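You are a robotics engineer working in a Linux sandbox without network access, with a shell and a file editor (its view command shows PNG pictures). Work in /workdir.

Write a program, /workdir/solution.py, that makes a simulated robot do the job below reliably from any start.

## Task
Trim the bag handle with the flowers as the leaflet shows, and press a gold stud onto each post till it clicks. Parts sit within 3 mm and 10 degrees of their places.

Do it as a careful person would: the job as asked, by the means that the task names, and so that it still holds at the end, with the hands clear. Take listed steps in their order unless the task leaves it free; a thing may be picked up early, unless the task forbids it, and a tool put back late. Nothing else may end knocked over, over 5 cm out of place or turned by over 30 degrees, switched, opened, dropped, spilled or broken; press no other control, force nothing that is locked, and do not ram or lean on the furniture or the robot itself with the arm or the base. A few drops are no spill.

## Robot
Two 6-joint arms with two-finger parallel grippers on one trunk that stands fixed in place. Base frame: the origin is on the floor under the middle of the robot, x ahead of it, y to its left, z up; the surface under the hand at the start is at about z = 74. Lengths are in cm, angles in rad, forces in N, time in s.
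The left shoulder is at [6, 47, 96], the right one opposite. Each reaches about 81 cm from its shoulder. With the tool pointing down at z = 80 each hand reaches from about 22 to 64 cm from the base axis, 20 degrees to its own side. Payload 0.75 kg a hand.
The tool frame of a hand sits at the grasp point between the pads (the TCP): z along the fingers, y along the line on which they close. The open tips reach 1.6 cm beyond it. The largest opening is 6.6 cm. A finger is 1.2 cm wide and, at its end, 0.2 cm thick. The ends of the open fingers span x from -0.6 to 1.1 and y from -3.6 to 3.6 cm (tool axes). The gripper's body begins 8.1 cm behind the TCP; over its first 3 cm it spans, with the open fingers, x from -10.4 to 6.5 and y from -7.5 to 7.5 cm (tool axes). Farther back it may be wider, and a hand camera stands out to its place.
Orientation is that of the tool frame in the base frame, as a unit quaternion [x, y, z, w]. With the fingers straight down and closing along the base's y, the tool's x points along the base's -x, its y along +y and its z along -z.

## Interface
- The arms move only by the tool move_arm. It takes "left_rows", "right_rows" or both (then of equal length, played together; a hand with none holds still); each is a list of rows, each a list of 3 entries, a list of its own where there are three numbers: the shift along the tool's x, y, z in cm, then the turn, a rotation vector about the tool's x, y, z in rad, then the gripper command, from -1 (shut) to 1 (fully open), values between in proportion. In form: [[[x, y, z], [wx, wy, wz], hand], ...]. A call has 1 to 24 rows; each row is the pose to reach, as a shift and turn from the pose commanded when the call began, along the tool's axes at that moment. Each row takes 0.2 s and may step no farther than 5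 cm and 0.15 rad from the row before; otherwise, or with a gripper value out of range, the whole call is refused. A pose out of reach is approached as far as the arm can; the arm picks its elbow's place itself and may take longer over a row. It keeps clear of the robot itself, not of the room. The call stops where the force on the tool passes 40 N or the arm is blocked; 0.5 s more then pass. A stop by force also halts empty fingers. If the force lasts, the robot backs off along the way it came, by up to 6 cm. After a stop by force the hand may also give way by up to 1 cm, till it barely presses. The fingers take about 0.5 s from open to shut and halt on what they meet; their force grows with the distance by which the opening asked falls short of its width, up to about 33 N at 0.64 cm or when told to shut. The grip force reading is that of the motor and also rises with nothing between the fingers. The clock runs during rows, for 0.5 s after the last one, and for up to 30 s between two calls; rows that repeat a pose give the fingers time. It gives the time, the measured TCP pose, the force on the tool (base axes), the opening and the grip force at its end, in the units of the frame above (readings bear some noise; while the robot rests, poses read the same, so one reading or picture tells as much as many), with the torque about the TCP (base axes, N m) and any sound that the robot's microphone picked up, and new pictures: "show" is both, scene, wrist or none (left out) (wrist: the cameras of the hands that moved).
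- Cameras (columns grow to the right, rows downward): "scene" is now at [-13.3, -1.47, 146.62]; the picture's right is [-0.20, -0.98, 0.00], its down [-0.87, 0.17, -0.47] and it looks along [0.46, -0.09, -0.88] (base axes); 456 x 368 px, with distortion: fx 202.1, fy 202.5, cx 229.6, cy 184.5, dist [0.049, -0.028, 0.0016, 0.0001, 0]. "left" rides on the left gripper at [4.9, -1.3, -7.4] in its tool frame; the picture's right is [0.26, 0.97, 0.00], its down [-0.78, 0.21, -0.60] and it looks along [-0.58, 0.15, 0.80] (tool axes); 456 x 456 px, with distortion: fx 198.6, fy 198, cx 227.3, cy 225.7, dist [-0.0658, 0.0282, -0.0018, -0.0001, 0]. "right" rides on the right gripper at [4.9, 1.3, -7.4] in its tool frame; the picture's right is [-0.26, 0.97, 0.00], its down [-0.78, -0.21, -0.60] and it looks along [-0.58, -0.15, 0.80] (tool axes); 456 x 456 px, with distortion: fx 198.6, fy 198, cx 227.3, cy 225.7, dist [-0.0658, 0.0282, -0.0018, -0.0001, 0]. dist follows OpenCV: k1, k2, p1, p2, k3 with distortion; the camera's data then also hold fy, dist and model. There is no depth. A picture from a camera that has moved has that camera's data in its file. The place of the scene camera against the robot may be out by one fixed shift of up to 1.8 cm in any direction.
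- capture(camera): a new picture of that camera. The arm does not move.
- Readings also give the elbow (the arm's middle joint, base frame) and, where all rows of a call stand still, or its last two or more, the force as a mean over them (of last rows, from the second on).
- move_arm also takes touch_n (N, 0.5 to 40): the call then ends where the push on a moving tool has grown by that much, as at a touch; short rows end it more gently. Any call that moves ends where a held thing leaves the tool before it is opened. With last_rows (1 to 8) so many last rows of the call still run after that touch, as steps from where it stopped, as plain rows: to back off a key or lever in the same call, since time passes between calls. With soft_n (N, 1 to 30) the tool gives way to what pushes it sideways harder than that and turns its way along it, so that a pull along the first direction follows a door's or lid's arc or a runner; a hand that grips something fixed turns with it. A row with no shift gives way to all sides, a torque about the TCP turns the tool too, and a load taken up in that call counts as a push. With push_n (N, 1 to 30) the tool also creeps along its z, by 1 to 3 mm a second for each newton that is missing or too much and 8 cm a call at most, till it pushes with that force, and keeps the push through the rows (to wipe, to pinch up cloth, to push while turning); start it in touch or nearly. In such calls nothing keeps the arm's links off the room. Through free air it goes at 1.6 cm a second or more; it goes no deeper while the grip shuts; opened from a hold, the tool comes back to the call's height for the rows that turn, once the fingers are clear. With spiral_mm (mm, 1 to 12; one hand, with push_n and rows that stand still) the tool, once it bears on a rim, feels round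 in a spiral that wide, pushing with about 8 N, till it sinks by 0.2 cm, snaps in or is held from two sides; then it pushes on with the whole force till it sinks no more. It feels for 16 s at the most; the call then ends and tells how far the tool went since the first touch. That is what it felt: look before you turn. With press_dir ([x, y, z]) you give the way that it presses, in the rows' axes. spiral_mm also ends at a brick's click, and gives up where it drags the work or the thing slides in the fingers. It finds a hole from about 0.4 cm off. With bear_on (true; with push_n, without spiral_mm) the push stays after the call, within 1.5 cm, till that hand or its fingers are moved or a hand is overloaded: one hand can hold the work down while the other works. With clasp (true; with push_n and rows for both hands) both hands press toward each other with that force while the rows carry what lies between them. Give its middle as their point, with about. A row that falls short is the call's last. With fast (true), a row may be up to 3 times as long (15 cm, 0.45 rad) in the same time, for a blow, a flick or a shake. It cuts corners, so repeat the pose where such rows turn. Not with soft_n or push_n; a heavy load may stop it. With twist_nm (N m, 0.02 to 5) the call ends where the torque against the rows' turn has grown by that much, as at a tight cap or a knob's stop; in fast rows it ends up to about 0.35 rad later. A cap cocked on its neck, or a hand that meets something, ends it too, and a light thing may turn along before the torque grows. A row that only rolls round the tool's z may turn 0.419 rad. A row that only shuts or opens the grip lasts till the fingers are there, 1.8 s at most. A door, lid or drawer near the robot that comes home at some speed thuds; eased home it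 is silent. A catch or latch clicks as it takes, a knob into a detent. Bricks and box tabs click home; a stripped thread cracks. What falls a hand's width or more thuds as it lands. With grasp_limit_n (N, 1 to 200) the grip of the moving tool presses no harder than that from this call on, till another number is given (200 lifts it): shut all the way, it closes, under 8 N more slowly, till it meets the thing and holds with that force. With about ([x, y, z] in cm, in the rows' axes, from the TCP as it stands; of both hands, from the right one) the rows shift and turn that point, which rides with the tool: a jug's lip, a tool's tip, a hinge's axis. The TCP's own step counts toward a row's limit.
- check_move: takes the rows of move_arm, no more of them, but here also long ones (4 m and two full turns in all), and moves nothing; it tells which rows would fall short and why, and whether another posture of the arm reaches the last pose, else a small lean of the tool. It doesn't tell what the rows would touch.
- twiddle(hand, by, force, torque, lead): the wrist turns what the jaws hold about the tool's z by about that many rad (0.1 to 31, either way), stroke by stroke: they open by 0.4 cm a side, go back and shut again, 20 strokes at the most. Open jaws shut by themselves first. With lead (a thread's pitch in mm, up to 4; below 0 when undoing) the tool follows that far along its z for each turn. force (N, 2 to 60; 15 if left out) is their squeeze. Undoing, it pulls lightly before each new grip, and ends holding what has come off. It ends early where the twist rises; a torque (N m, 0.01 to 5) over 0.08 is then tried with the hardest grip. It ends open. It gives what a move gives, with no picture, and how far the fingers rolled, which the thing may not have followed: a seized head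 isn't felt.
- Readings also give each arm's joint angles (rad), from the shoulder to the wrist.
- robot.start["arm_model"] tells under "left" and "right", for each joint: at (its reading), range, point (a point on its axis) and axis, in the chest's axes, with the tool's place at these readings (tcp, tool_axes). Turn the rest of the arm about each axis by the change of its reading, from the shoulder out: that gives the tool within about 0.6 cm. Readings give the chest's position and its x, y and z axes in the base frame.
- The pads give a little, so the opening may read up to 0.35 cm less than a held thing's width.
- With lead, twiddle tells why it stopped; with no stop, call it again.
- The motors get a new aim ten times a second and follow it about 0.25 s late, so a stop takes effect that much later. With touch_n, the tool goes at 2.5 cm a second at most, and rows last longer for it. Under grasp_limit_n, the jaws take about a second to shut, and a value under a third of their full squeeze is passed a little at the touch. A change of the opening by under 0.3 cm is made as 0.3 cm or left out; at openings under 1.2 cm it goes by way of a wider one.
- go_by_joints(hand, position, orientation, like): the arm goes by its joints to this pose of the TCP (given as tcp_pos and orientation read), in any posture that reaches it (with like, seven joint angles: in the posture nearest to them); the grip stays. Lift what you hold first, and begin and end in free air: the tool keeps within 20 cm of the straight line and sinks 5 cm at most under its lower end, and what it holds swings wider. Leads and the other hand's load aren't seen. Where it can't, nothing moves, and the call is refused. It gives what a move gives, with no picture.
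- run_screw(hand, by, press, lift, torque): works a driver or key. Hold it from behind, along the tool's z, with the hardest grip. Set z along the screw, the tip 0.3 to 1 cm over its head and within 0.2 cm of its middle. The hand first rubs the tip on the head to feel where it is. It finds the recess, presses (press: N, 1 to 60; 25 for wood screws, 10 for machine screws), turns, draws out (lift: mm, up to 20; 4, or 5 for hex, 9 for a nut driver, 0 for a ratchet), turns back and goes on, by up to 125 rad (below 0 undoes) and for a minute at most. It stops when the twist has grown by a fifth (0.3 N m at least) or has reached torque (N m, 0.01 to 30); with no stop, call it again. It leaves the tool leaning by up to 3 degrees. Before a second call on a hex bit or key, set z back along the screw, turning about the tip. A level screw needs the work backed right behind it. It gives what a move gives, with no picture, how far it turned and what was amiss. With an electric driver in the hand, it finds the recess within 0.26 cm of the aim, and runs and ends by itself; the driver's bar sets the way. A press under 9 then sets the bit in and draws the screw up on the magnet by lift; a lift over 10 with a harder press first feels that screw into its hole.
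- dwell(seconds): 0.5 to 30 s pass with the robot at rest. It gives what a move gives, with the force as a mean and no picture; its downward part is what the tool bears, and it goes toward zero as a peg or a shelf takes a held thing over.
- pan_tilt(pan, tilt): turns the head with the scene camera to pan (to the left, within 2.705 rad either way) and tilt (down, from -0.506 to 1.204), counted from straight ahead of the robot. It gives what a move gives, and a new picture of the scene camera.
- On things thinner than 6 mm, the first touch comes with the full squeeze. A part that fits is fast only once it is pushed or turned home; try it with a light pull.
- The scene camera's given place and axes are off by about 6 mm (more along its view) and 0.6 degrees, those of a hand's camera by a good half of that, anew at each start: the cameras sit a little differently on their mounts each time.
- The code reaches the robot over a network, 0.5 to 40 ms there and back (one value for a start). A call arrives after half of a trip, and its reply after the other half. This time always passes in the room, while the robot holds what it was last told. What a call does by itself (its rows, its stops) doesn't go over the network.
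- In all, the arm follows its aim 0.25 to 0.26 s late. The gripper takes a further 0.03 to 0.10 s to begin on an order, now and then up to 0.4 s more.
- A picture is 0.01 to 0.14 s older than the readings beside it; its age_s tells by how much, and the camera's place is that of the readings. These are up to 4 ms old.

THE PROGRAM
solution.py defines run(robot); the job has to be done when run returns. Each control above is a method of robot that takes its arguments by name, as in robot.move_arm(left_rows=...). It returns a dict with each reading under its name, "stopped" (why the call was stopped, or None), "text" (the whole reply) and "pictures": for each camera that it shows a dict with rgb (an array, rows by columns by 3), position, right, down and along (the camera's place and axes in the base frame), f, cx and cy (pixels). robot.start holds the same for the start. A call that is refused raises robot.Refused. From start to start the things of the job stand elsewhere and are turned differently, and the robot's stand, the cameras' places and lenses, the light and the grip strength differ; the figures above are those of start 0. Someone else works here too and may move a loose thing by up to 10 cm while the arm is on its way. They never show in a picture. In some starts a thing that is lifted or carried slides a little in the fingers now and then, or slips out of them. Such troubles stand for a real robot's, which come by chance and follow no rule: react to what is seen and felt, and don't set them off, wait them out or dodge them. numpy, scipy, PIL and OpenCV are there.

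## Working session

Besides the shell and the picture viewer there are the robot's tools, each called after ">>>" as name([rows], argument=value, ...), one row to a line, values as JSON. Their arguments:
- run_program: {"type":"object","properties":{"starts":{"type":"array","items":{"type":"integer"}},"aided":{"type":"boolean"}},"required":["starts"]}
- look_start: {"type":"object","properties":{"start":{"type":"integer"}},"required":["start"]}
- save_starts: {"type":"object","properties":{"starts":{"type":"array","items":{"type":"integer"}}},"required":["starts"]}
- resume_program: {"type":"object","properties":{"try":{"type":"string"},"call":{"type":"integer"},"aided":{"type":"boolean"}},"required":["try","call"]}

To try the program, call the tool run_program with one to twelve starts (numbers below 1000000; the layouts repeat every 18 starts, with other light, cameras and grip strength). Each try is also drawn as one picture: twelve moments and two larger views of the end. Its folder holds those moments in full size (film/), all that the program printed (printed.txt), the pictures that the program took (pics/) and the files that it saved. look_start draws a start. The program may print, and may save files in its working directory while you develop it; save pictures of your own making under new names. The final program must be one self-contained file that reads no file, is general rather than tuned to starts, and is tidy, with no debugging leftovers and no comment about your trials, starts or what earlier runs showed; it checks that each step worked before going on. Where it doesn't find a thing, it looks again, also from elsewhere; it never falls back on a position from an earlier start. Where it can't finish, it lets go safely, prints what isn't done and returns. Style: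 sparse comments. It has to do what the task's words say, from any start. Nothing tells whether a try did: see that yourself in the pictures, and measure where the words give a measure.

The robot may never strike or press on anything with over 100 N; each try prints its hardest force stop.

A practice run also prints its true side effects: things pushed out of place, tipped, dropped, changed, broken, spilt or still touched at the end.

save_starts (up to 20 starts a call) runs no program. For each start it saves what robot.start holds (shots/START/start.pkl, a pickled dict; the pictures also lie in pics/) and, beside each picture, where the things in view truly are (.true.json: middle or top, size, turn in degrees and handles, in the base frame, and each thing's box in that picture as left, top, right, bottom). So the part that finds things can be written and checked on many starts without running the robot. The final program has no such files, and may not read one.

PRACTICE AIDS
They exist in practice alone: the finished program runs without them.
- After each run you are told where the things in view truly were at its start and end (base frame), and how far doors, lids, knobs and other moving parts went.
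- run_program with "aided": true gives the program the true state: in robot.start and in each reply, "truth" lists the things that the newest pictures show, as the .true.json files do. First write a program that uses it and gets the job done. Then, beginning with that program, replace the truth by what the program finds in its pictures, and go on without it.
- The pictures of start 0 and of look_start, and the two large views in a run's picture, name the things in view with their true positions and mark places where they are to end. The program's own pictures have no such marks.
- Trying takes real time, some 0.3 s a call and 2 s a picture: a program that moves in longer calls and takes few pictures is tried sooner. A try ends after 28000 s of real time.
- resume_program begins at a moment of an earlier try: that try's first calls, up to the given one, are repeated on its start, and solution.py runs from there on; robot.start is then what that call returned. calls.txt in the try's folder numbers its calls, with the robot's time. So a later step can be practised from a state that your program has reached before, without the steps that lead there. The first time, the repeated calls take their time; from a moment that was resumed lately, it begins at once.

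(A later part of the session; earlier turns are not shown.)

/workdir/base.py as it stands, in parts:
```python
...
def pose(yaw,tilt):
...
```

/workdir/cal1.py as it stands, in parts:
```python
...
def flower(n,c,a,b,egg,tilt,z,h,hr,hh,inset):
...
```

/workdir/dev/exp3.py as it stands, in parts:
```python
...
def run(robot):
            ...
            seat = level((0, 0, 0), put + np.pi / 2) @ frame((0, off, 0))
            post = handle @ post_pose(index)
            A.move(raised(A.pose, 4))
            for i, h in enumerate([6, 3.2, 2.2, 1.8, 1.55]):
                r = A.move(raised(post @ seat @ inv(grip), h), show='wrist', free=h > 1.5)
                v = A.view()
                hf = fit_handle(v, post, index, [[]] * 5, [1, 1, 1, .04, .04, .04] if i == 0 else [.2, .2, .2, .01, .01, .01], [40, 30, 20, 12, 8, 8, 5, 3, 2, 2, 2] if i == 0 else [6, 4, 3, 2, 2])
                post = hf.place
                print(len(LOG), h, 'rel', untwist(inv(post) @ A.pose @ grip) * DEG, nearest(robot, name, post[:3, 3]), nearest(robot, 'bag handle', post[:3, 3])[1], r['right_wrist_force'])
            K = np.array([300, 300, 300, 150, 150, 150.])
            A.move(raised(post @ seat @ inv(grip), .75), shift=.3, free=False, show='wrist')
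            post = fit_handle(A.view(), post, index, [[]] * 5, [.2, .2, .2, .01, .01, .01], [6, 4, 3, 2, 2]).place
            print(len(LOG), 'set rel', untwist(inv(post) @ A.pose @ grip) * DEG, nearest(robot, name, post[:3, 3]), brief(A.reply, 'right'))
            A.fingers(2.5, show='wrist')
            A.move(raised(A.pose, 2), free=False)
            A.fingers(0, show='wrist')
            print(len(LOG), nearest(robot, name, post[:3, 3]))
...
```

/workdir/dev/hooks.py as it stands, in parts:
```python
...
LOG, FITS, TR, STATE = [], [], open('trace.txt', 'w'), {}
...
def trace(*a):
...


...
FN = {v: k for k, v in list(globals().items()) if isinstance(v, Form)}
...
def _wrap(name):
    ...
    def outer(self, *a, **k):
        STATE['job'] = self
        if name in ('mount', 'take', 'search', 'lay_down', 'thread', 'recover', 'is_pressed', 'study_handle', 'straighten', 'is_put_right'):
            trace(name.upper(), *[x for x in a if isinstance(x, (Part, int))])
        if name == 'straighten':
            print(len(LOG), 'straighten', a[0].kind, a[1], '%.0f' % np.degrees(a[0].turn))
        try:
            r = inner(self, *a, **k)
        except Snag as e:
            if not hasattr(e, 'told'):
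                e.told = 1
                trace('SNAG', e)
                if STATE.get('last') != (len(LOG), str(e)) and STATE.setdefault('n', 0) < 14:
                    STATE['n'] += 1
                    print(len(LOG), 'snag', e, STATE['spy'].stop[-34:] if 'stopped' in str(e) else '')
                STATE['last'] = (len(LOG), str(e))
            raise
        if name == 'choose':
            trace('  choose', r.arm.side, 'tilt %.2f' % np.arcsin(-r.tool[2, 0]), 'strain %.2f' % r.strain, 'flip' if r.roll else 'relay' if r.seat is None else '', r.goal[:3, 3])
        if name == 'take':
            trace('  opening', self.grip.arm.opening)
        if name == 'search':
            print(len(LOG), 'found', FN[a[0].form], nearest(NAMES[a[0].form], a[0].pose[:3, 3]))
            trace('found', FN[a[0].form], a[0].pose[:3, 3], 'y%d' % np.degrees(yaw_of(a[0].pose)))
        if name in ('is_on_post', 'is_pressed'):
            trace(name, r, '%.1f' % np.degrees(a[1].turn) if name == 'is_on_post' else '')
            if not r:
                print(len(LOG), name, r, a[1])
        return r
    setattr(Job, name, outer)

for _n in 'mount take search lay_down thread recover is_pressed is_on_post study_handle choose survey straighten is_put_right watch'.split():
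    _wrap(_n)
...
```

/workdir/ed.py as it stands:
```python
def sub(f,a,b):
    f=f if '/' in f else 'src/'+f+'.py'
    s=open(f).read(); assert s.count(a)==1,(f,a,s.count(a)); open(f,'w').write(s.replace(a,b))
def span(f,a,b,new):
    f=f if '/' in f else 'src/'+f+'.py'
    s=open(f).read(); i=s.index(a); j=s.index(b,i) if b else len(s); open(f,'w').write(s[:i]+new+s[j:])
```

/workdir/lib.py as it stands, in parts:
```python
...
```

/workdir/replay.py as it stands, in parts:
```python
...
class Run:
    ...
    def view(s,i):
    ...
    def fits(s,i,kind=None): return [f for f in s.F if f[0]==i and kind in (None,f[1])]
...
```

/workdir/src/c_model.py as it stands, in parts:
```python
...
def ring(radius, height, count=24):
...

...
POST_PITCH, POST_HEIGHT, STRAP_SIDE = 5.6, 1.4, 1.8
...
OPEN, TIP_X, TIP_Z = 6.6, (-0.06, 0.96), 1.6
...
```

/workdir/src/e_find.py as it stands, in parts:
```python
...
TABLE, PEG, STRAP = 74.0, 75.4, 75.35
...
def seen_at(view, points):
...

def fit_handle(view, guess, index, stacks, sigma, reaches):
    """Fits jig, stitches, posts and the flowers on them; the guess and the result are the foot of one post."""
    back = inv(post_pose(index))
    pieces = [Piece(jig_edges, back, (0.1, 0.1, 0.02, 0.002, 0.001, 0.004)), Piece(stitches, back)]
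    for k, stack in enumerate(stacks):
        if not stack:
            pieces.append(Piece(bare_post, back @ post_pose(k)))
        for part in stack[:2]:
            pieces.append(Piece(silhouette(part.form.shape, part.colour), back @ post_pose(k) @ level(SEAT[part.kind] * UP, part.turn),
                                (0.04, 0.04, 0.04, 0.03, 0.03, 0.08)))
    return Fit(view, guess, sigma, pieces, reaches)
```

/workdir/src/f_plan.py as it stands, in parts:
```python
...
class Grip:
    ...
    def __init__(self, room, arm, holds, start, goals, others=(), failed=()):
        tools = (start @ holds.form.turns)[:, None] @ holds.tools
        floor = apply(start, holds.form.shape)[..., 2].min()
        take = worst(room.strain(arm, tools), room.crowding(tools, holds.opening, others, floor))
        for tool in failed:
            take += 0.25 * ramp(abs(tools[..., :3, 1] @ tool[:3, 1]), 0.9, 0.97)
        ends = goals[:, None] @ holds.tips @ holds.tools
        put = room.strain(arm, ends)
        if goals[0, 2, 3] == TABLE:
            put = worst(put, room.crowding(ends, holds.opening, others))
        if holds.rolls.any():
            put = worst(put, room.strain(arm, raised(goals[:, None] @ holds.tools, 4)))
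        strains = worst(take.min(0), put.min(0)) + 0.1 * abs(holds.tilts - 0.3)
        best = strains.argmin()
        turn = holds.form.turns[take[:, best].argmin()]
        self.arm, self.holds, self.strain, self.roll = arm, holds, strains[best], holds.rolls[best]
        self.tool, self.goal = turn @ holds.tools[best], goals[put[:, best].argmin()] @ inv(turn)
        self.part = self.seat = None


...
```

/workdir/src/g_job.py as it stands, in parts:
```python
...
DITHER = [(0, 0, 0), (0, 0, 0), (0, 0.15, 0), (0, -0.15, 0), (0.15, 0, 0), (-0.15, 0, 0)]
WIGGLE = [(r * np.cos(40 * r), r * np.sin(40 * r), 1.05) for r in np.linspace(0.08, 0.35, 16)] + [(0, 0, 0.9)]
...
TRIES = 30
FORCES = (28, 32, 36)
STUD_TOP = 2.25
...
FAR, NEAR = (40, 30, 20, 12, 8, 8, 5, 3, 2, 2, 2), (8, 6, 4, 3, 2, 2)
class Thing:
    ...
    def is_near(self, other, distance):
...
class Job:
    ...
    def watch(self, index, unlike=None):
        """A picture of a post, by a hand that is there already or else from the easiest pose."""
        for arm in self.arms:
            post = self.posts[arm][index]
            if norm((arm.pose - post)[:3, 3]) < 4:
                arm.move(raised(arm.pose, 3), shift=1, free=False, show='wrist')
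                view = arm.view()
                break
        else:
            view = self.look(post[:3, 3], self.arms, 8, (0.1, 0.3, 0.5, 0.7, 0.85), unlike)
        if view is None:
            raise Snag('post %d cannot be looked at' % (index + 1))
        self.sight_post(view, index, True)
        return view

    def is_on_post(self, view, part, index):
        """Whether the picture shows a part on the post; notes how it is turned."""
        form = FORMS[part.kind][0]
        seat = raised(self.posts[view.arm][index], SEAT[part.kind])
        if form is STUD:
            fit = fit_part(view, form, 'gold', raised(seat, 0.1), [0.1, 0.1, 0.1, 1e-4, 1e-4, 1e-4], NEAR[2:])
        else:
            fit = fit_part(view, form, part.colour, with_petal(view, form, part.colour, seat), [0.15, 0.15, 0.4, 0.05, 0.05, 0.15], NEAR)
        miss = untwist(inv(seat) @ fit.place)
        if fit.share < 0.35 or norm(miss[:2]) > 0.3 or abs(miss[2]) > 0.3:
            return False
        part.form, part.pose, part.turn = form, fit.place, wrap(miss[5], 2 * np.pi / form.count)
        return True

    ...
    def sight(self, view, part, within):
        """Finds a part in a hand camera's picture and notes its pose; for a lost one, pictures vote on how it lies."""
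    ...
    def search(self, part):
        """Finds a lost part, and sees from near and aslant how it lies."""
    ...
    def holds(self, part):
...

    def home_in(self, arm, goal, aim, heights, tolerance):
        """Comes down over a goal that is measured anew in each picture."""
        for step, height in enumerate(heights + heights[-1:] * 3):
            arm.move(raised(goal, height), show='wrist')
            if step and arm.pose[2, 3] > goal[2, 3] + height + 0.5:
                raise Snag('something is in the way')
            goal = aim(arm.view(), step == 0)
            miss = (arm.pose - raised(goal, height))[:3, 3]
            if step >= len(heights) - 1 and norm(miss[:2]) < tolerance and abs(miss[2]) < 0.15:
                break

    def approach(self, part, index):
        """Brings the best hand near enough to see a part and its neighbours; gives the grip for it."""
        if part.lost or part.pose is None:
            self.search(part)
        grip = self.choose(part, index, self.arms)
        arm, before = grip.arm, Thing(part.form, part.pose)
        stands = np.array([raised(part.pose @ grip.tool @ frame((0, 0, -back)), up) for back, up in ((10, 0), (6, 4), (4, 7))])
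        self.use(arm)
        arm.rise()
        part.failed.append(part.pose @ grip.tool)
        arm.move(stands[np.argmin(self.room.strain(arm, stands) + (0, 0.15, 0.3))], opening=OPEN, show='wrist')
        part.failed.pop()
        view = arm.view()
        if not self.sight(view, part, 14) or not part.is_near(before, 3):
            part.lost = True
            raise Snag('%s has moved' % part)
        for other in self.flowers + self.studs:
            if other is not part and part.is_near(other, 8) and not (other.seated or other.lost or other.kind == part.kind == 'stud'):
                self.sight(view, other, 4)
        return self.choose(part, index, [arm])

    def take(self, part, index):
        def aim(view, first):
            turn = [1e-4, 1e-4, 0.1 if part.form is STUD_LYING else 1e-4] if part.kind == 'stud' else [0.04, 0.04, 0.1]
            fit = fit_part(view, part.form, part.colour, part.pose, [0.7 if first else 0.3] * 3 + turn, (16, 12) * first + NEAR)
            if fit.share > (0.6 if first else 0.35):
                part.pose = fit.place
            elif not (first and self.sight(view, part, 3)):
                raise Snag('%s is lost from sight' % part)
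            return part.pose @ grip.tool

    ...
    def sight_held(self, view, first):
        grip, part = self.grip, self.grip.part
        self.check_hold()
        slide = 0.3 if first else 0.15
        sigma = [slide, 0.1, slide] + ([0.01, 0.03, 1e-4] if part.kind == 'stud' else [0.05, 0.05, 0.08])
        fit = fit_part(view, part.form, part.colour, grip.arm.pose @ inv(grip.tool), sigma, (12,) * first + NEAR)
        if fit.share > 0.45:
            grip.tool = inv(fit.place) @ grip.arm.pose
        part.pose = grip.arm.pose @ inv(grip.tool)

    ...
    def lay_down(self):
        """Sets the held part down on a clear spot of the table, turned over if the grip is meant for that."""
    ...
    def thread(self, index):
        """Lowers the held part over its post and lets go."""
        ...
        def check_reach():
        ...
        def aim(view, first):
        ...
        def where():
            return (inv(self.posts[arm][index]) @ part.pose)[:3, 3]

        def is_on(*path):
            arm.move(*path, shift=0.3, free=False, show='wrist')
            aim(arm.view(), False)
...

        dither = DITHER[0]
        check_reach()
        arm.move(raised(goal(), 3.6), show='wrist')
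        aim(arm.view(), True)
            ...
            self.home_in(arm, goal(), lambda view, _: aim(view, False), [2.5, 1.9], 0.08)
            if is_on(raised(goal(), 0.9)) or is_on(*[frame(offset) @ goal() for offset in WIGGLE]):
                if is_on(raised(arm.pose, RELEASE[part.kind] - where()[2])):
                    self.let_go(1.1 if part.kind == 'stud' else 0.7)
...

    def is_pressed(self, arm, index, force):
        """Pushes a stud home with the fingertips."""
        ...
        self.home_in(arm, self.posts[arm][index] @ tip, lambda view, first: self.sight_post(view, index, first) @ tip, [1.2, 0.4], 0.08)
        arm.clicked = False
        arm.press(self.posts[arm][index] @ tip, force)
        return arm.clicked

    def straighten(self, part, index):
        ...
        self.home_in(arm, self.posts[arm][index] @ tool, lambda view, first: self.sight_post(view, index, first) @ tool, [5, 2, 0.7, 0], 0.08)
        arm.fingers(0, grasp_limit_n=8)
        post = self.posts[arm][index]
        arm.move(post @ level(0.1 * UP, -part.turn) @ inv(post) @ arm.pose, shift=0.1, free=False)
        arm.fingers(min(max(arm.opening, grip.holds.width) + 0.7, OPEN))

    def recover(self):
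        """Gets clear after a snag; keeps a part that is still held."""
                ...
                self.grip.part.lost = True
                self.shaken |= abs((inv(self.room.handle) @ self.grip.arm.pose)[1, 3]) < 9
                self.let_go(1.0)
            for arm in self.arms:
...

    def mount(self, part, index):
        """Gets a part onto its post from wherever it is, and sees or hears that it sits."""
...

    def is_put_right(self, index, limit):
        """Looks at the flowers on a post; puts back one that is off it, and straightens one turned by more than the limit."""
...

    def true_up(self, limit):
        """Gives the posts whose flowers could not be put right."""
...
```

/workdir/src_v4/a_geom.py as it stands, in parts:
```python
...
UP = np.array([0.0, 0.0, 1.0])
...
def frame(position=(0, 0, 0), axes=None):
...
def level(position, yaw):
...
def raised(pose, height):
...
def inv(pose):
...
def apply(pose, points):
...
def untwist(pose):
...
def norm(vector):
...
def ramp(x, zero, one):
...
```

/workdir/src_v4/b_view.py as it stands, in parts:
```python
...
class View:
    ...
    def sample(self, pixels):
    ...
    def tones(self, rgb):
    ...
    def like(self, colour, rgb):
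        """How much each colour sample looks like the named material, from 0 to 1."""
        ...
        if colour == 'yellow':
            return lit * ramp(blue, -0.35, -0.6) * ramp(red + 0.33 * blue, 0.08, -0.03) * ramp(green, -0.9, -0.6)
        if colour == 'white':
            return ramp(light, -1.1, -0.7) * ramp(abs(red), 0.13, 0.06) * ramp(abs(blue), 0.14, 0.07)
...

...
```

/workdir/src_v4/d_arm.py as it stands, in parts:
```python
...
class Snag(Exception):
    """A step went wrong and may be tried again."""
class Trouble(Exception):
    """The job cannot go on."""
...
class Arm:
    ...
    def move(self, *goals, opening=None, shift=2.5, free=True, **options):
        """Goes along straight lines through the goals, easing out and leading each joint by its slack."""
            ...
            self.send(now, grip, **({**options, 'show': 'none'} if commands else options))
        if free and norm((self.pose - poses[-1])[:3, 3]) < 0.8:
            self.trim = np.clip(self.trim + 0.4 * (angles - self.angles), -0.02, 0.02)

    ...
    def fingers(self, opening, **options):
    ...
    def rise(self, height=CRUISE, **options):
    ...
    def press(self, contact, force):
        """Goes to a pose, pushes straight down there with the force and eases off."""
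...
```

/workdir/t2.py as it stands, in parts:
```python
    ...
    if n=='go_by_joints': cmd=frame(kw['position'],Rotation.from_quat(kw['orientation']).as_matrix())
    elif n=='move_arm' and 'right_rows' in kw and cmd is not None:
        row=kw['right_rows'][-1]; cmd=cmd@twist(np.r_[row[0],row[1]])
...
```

View /workdir/v/a.png

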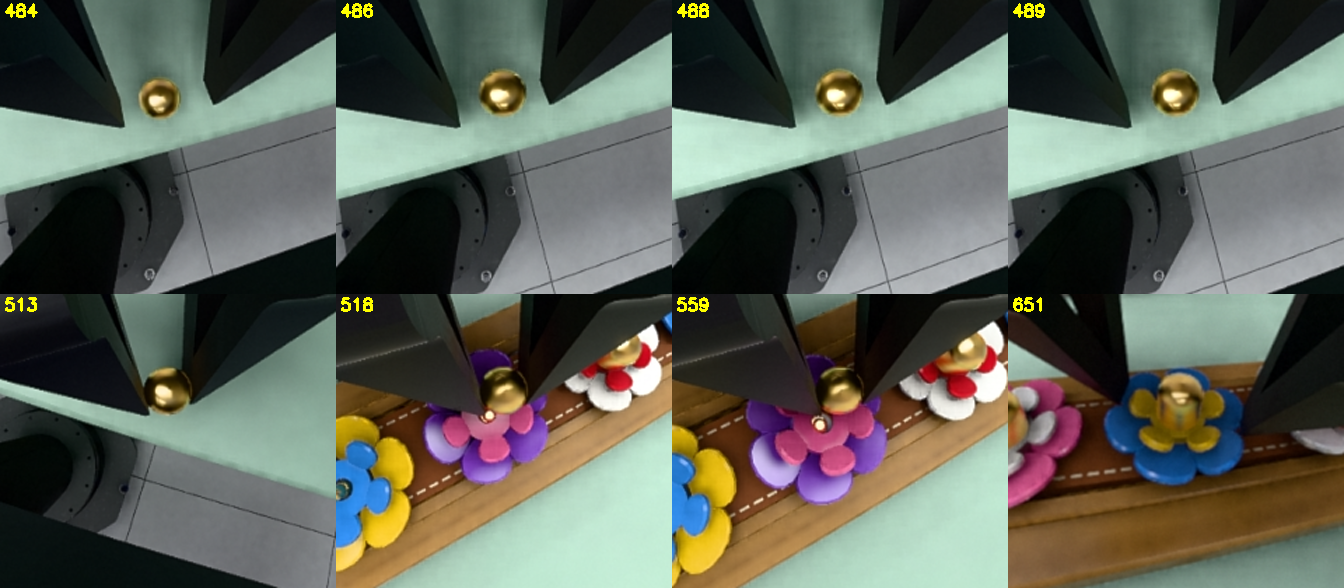

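```bash
cd /workdir; python3 - <<'E'
from replay import *
R=Run('024_start7'); a=R.A['right']
np.set_printoptions(precision=3)
print(a.limits)
for i in (489,490,491,492,512,513,514,515,516,517,518,521):
    n,kw,r=R.L[i-1]
    if not r: print(i,n,'refused'); continue
    rows=kw.get('right_rows')
    print(i,n,len(rows) if rows else '',np.round(r['right_tcp_pos'],2),np.array(r['right_joint angles']),np.round(r['right_wrist_force']),np.round(rows[-1][0],2) if rows else '', [l[:150] for l in r['text'].split('\n') if not l.split(':')[0].replace(' ','_').isidentifier() or 'stop' in l][:1])
E
```

```text
[[-3.054 -3.191 -0.159 -3.054 -1.833 -3.054]
 [ 3.054 -0.155  2.913  3.054  2.198  3.054]]
489 move_arm 4 [ 23.29 -19.68  75.7 ] [0.806 0.552 0.    1.991 0.403 0.96  0.524] [-4. -7. 31.] [-0.12  0.28  0.04] ["right joints allow a turn about the tool's z of: [2.443, -3.491]"]
490 move_arm 3 [ 23.35 -20.24  75.66] [0.798 0.552 0.    1.997 0.391 0.97  0.529] [-0.  1.  1.] [0. 0. 0.] ["right joints allow a turn about the tool's z of: [2.443, -3.491]"]
491 go_by_joints  [ 23.36 -20.29  75.65] [0.799 0.552 0.    1.995 0.386 0.97  0.529] [-4. -4. 18.]  ['head pan, tilt: [0.002, 0.93]']
492 move_arm 3 [ 23.36 -20.28  75.66] [0.799 0.552 0.    1.995 0.384 0.972 0.529] [-1. -1.  1.] [0. 0. 0.] ["right joints allow a turn about the tool's z of: [2.443, -3.491]"]
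512 move_arm 3 [ 23.91 -20.68  75.71] [0.88  0.593 0.    1.897 0.168 1.086 0.253] [  0. -11.  22.] [0. 0. 0.] ["right joints allow a turn about the tool's z of: [2.793, -3.142]"]
513 move_arm 10 [ 23.55 -20.37  78.92] [0.894 0.513 0.    1.897 0.164 1.166 0.251] [ 2.  3. -3.] [ 1.67 -0.61 -4.37] ["right joints allow a turn about the tool's z of: [2.793, -3.316]"]
514 move_arm 24 [44.39 -5.48 79.52] [ 0.939  0.913  0.     1.042 -0.36   1.159 -1.51 ] [-4. -6.  1.] [-23.11   1.96 -10.92] ["right joints allow a turn about the tool's z of: [4.538, -1.396]"]
515 move_arm 7 [47.99 -3.03 79.66] [ 0.941  1.04   0.     0.81  -0.445  1.189 -1.815] [-4. -7.  0.] [ 1.74 -3.93  0.45] ["right joints allow a turn about the tool's z of: [4.887, -1.222]"]
516 move_arm 4 [48.36 -2.72 79.49] [ 0.941  1.04   0.     0.82  -0.459  1.154 -1.798] [ 3.  3. -2.] [ 0.81 -0.21 -0.31] ["right joints allow a turn about the tool's z of: [4.712, -1.222]"]
517 move_arm 4 [48.5  -3.08 78.55] [ 0.932  1.038  0.     0.853 -0.457  1.112 -1.789] [ 2.  4. -1.] [-0.24  0.19  0.67] ["right joints allow a turn about the tool's z of: [4.712, -1.222]"]
518 move_arm 4 [48.47 -3.02 78.7 ] [ 0.934  1.038  0.     0.85  -0.459  1.121 -1.791] [-2. -2. -1.] [ 0.23 -0.15 -0.24] ["right joints allow a turn about the tool's z of: [4.712, -1.222]"]
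521 move_arm 6 [48.36 -2.92 77.84] [ 0.935  1.056  0.     0.843 -0.457  1.114 -1.789] [-7. -8.  7.] [-1.18  0.21  2.15] ["right joints allow a turn about the tool's z of: [4.712, -1.222]"]
```

```bash
cd /workdir; grep -h fallen runs/024_start1/trace.txt | grep SMALL | sed 's/  */ /g' | cut -c1-150 | head -8; echo; grep -h fallen runs/02[1-4]*/trace.txt | grep -E "SMALL|LARGE" | grep "T(" | python3 -c "
import sys,re
import numpy as np
o={}
for l in sys.stdin:
    m=re.search(r'\] (\w+) (\S+) t(\d+) y\S+ z(\S+) \| \w+ (\S+) t(\d+) y\S+ z(\S+) \| T\((\S+) (\S+) (\S+) y\S+ t(\d+)',l)
    p=[float(x) for x in re.search(r'\[(.*?)\]',l)[1].split()]
    if not m or np.hypot(p[0]-float(m[8]),p[1]-float(m[9]))>3 or max(float(m[2]),float(m[5]))<.4: continue
    o.setdefault((m[1],int(m[11])>90),[]).append('%s/%s'%(m[2][1:],m[5][1:]))
for k,v in o.items(): print(k,' '.join(v))
"; python3 t_thr.py 024_start2 178 198 | cut -c1-170
```

```text
235 fallen [ 42.8 -17. 74.5] SMALL 0.63 t1 y28 z73.2 | SMALL_OVER 0.77 t1 y28 z73.5 | T(41.1 -26.1 75.4 y-42 t0)
237 fallen [ 42.8 -17. 73.54] SMALL 0.47 t3 y27 z73.4 | SMALL_OVER 0.78 t3 y-44 z73.7 | T(41.1 -26.1 75.4 y-42 t0)
246 fallen [ 42.4 -16.6 74.5] SMALL 0.73 t3 y27 z73.5 | SMALL_OVER 0.85 t4 y27 z73.7 | T(41.1 -26.1 75.4 y-42 t0)
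251 fallen [ 42.8 -16.8 74.5] SMALL 0.75 t5 y27 z73.3 | SMALL_OVER 0.88 t4 y27 z73.6 | T(41.1 -26.1 75.4 y-42 t0)
255 fallen [ 42.8 -17.2 74.5] SMALL 0.59 t3 y28 z73.4 | SMALL_OVER 0.79 t3 y28 z73.5 | T(41.1 -26.1 75.4 y-42 t0)
257 fallen [ 43. -17. 73.48] SMALL 0.45 t4 y27 z73.4 | SMALL_OVER 0.75 t3 y-44 z73.8 | T(41.1 -26.1 75.4 y-42 t0)
266 fallen [ 42.8 -16.8 74.5] SMALL 0.74 t5 y27 z73.2 | SMALL_OVER 0.86 t3 y27 z73.4 | T(41.1 -26.1 75.4 y-42 t0)
271 fallen [ 42.8 -16.8 74.5] SMALL 0.73 t0 y27 z73.3 | SMALL_OVER 0.86 t4 y28 z73.5 | T(41.1 -26.1 75.4 y-42 t0)

('LARGE', False) .75/.68 .62/.43 .82/.71 .57/.45 .80/.72 .72/.49 .88/.74 .70/.53 .76/.76 .67/.55 .77/.69 .64/.42 .76/.66 .66/.54 .79/.75 .74/.54 .75/.73 .72/.49 .71/.69 .81/.53 .81/.74 .72/.49 .77/.72 .71/.48
('SMALL', False) .84/.80 .76/.43 .81/.73 .72/.43 .83/.81 .78/.43 .81/.72 .77/.44 .91/.84 .76/.45 .83/.66 .75/.43 .89/.70 .67/.44 .88/.70 .61/.43 .77/.72 .65/.47
('LARGE', True) .67/.73 .44/.64
178   TAKE the small yellow flower 1 choose left tilt 0.40 strain 0.34 [59.35 12.78 75.69] 
180 1.00 [41.15 -5.98 73.63] d[0.15 -0.38 0.01] T(41.0 -6.0 74.0 y-38 t0)   choose left tilt 0.40 strain 0.33 [59.35 12.78 75.69] 
181 0.94 [34.28 -6.91 74.05] d[-0.05 0.28 0.26] T(34.3 -6.7 74.0 y-2 t0)   
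182 0.84 [34.35 -6.85 74.12] d[0.06 0.06 0.07] T(34.3 -6.7 74.0 y-2 t0)   
183 0.36 [34.41 -6.88 74.1] d[0.06 -0.03 -0.01] T(34.3 -6.7 74.0 y-2 t0)   
184 0.30 [34.45 -6.86 74.13] d[0.05 0.01 0.03] T(34.3 -6.7 74.0 y-2 t0)   SNAG the small yellow flower is lost from sight RECOVER 
185   TAKE the small yellow flower 1 SEARCH the small yellow flower 
186   fallen [34. -6.6 74.5] SMALL 0.89 t2 y1 z73.5 | SMALL_OVER 0.70 t2 y1 
187   fallen [34.6 -7.8 73.46] SMALL 0.67 t2 y0 z74.0 | SMALL_OVER 0.44 t2 yfound SMALL [34.51 -7.09 74.04] y0 choose left tilt 0.40 strain 0.42 [59.35 12.78 75.69] 
189 0.98 [41.15 -5.85 73.58] d[0.55 -0.25 -0.05] T(41.0 -6.0 74.0 y-38 t0)   choose left tilt 0.40 strain 0.42 [59.35 12.78 75.69] 
190 0.97 [34.28 -6.86 73.98] d[-0.11 0.14 0.21] T(34.3 -6.7 74.0 y-2 t0)   
191 0.97 [34.36 -6.82 74.02] d[0.07 0.04 0.04] T(34.3 -6.7 74.0 y-2 t0)   
192 0.82 [34.37 -6.78 74.05] d[0.01 0.04 0.03] T(34.3 -6.7 74.0 y-2 t0)   
193 0.74 [34.44 -6.77 74.06] d[0.07 0.01 0.01] T(34.3 -6.7 74.0 y-2 t0)   
194 0.32 [34.37 -6.76 74.1] d[-0.08 0.01 0.04] T(34.3 -6.7 74.0 y-2 t0)   SNAG the small yellow flower is lost from sight RECOVER 
195   TAKE the small yellow flower 1 SEARCH the small yellow flower 
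197   fallen [34. -6.4 74.5] SMALL 0.88 t2 y0 z73.6 | SMALL_OVER 0.70 t7 y0 
198   fallen [34.4 -7.6 73.63] SMALL 0.61 t3 y0 z73.9 | SMALL_OVER 0.43 t3 yfound SMALL [34.51 -7.16 73.93] y0 choose left tilt 0.40 strain 0.44 [59.35 12.78 75.69] 
```

```bash
cd /workdir; python3 - <<'E'
from replay import *
R=Run('024_start2')
for i in (181,182,183,184,194):
    v=R.view(i); f=R.fits(i,'part')[-1]
    rgb=v.sample(seen_at(v,apply(f[4],np.vstack([ring(.6,.25,12),ring(1.3,.4,5)]))))
    print(i,np.median(rgb,0),np.median(np.stack(v.tones(rgb),-1),0),v.like('yellow',rgb).mean().round(2),'table',np.median(np.stack(v.tones(v.sample(seen_at(v,apply(f[4],ring(2.2,0,12))))),-1),0))
E
```

```text
181 [174.164 140.055   4.375] [ 0.212 -2.908 -0.45  -0.239] 1.0 table [-0.198 -0.087 -0.655 -0.655]
182 [167.361 134.594   4.562] [ 0.214 -2.788 -0.489 -0.278] 1.0 table [-0.207 -0.099 -0.636 -0.636]
183 [131.812 104.562   5.494] [ 0.219 -2.454 -0.733 -0.51 ] 0.48 table [-0.227 -0.106 -0.835 -0.835]
184 [132.219 105.047   8.023] [ 0.217 -2.219 -0.729 -0.507] 0.53 table [-0.246 -0.144 -0.84  -0.84 ]
194 [122.303  95.688   1.988] [ 0.224 -2.813 -0.818 -0.583] 0.27 table [-0.238 -0.117 -0.934 -0.934]
```

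```bash
cd /workdir; python3 - <<'E'
from ed import *
sub('b_view',"""            return lit * ramp(blue, -0.35, -0.6) * ramp(red + 0.33 * blue, 0.08, -0.03) * ramp(green, -0.9, -0.6)
""","""            strong = np.maximum(ramp(green, -0.9, -0.6), ramp(red + 0.2 * blue, -0.05, -0.2))
            return lit * ramp(blue, -0.35, -0.6) * ramp(red + 0.33 * blue, 0.08, -0.03) * strong
""")
sub('d_arm',"norm((self.pose - poses[-1])[:3, 3]) < 0.8:","norm((self.pose - poses[-1])[:3, 3]) < 2:")
sub('e_find','''def fit_handle(''','''def shows_stud(view, post):
    """Whether a gold dome stands over a post and mottles the plain heart of the small flower."""
    eye = apply(inv(post), view.pose[:3, 3])
    heart = np.vstack([ring(radius, 0.55, 36)[np.r_[5:13, 24:32]] for radius in (0.5, 0.6, 0.7)])
    heart = view.sample(seen_at(view, apply(post @ level((0, 0, 0), np.arctan2(-eye[1], -eye[0])), heart)))
    dome = view.sample(seen_at(view, apply(post, np.vstack([ring(0.2, 2.25, 12), ring(0.5, 2.1, 12)]))))
    plain = np.median(heart, axis=0)
    return np.percentile(norm(heart - plain), 60) > 0.07 * norm(plain) and view.like('gold', dome).mean() > 0.7


def fit_handle(''')
sub('f_plan',"        self.part = self.seat = None\n","        self.part, self.seat, self.tries = None, None, 0\n")
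g='g_job'
sub(g,'FORCES = (28, 32, 36)','FORCES = (33, 36, 38)')
sub(g,'''[0.1, 0.1, 0.1, 1e-4, 1e-4, 1e-4], NEAR[2:])
        else:''','''[0.1, 0.1, 0.1, 1e-4, 1e-4, 1e-4], NEAR[2:])
            seen = fit.share > 0.15 and shows_stud(view, self.posts[view.arm][index])
        else:''')
sub(g,'''0.05, 0.05, 0.15], NEAR)
        miss = untwist(inv(seat) @ fit.place)
        if fit.share < 0.35 or norm''','''0.05, 0.05, 0.15], NEAR)
            seen = fit.share > 0.35
        miss = untwist(inv(seat) @ fit.place)
        if not seen or norm''')
span(g,'    def home_in(','    def approach(','''    def home_in(self, arm, goal, aim, heights, tolerance):
        """Comes down over a goal that is measured anew in each picture; it does not bear down on what it meets."""
        for step, height in enumerate(heights + heights[-1:] * 3):
            last, trim = step >= len(heights) - 1, arm.trim
            arm.move(raised(goal, height), show='wrist')
            short = arm.pose[2, 3] - goal[2, 3] - height
            if short > 0.2 and (last or height < 1):
                arm.trim = trim
            if step and short > 0.5:
                raise Snag('something is in the way')
            goal = aim(arm.view(), step == 0)
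            miss = (arm.pose - raised(goal, height))[:3, 3]
            if last and norm(miss[:2]) < tolerance and abs(miss[2]) < 0.15:
                break
        if short > 0.2:
            arm.move(raised(arm.pose, 0.1), free=False)

''')
sub(g,'''            if fit.share > (0.6 if first else 0.35):
                part.pose = fit.place
            elif not (first and self.sight(view, part, 3)):
                raise Snag('%s is lost from sight' % part)
''','''            if fit.share > (0.6 if first else 0.3):
                part.pose = fit.place
            elif not (self.sight(view, part, 3) if first else fit.share > 0.15):
                raise Snag('%s is lost from sight' % part)
            part.pose = raised(part.pose, max(TABLE - 0.1 - apply(part.pose, part.form.shape)[..., 2].min(), 0))
''')
sub(g,"        if fit.share > 0.45:\n","        if fit.share > (0.3 if part.kind == 'stud' else 0.45):\n")
sub(g,'''            if is_on(raised(goal(), 0.9)) or is_on(*[frame(offset) @ goal() for offset in WIGGLE]):
''','''            if norm((where() - dither)[:2]) > 0.25 or where()[2] > POST_HEIGHT + 0.75:
                continue
            if is_on(raised(goal(), 0.9)) or where()[2] < POST_HEIGHT + 0.4 and is_on(*[frame(way) @ goal() for way in WIGGLE]):
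''')
sub(g,'''        dither = DITHER[0]
        check_reach()''','''        dither, grip.tries = DITHER[0], grip.tries + 1
        check_reach()''')
sub(g,'''        arm.clicked = False
        arm.press(self.posts[arm][index] @ tip, force)
        return arm.clicked
''','''        arm.press(self.posts[arm][index] @ tip, force)
''')
sub(g,"    def is_pressed(self, arm, index, force):","    def press(self, arm, index, force):")
sub(g,'''        arm.fingers(0, grasp_limit_n=8)
        post = self.posts[arm][index]
        arm.move(post @ level(0.1 * UP, -part.turn) @ inv(post) @ arm.pose, shift=0.1, free=False)
        arm.fingers(min(max(arm.opening, grip.holds.width) + 0.7, OPEN))
''','''        post = self.posts[arm][index]
        try:
            arm.fingers(0, grasp_limit_n=8)
            arm.move(post @ level(0.05 * UP, -part.turn) @ inv(post) @ arm.pose, shift=0.1, free=False)
        finally:
            arm.fingers(min(max(arm.opening, grip.holds.width) + 0.7, OPEN))
''')
sub(g,'''                self.shaken |= abs((inv(self.room.handle) @ self.grip.arm.pose)[1, 3]) < 9
''','')
span(g,'    def mount(self','    def is_put_right(','''    def is_there(self, part, index):
        """Looks for a part on its post, if need be from a second side; gives the arm that saw it."""
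        view = None
        for _ in range(2):
            view = self.watch(index, view)
            part.lost = not self.is_on_post(view, part, index)
            if not part.lost:
                return view.arm
            view.arm.rise()
        return None

    def mount(self, part, index):
        """Gets a part onto its post from wherever it is, and sees or hears that it sits."""
        forces, brought = iter(FORCES + FORCES[-1:] * TRIES), False
        for arm in self.arms:
            arm.clicked = False
        for _ in range(TRIES):
            try:
                if self.grip is None:
                    if self.shaken:
                        self.shaken = False
                        self.true_up(np.inf)
                    arm = (brought or self.fixtures[index].is_near(part, 2.5)) and self.is_there(part, index)
                    if arm:
                        if part.kind == 'stud' and not any(hand.clicked for hand in self.arms):
                            self.press(arm, index, next(forces))
                            if not arm.clicked:
                                continue
                        part.seated = True
                        self.stacks[index].append(part)
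                        return
                    if brought:
                        brought, self.shaken = False, self.shaken or self.fixtures[index].is_near(part, 2.5)
                        continue
                    self.take(part, index)
                if self.grip.seat is None or self.grip.tries > 2:
                    self.lay_down()
                else:
                    brought = part.kind == 'stud'
                    self.thread(index)
            except Snag:
                self.shaken |= any(abs((inv(self.room.handle) @ arm.pose)[1, 3]) < 9 for arm in self.arms)
                self.recover()
        raise Trouble('%s would not go onto post %d' % (part, index + 1))

''')
E
grep -n "def mount" -A36 src/g_job.py | head -5
```

```text
481:    def mount(self, part, index):
482-        """Gets a part onto its post from wherever it is, and sees or hears that it sits."""
483-        forces, brought = iter(FORCES + FORCES[-1:] * TRIES), False
484-        for arm in self.arms:
485-            arm.clicked = False
```

```bash
cd /workdir; python3 - <<'E'
from ed import *
g='g_job'
span(g,'''                    if self.shaken:
                        self.shaken = False''','''                    self.take(part, index)
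''','''                    arm = (brought or self.fixtures[index].is_near(part, 2.5)) and self.is_there(part, index)
                    check, brought, self.shaken = self.shaken or brought and not arm, False, False
                    if check:
                        self.true_up(np.inf)
                    if arm:
                        if part.kind == 'stud' and not any(hand.clicked for hand in self.arms):
                            if not check:
                                self.press(arm, index, next(forces))
                            if not arm.clicked:
                                continue
                        part.seated = True
                        self.stacks[index].append(part)
                        return
''')
sub(g,"brought = part.kind == 'stud'","brought = True")
h='dev/hooks.py'
s=open(h).read()
s=s.replace("'is_pressed', 'study_handle'","'press', 'study_handle'").replace('recover is_pressed is_on_post','recover press is_on_post')
s=s.replace("""        if name in ('is_on_post', 'is_pressed'):
            trace(name, r, '%.1f' % np.degrees(a[1].turn) if name == 'is_on_post' else '')
            if not r:
                print(len(LOG), name, r, a[1])
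""","""        if name == 'is_on_post':
            trace(name, r, '%.1f' % np.degrees(a[1].turn))
            if not r and STATE.get('miss') != (a[1], a[2]):
                print(len(LOG), 'not on post', a[2], a[1].kind)
            STATE['miss'] = None if r else (a[1], a[2])
        if name == 'press' and not a[0].clicked:
            print(len(LOG), 'no click', a[1], a[2])
""").replace("""    if not r:
        print(len(LOG), 'not clear')
""","").replace("""            print(len(LOG), 'found', FN""","""            STATE['f'] = STATE.get('f', 0) + 1
            if STATE['f'] < 10:
              print(len(LOG), 'found', FN""").replace("STATE.setdefault('n', 0) < 14","STATE.setdefault('n', 0) < 10")
open(h,'w').write(s)
E
./mk.sh dev/hooks.py; sed -n '/def mount/,/raise Trouble/p' src/g_job.py
```

```text
    def mount(self, part, index):
        """Gets a part onto its post from wherever it is, and sees or hears that it sits."""
        forces, brought = iter(FORCES + FORCES[-1:] * TRIES), False
        for arm in self.arms:
            arm.clicked = False
        for _ in range(TRIES):
            try:
                if self.grip is None:
                    arm = (brought or self.fixtures[index].is_near(part, 2.5)) and self.is_there(part, index)
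                    check, brought, self.shaken = self.shaken or brought and not arm, False, False
                    if check:
                        self.true_up(np.inf)
                    if arm:
                        if part.kind == 'stud' and not any(hand.clicked for hand in self.arms):
                            if not check:
                                self.press(arm, index, next(forces))
                            if not arm.clicked:
                                continue
                        part.seated = True
                        self.stacks[index].append(part)
                        return
                    self.take(part, index)
                if self.grip.seat is None or self.grip.tries > 2:
                    self.lay_down()
                else:
                    brought = True
                    self.thread(index)
            except Snag:
                self.shaken |= any(abs((inv(self.room.handle) @ arm.pose)[1, 3]) < 9 for arm in self.arms)
                self.recover()
        raise Trouble('%s would not go onto post %d' % (part, index + 1))
```

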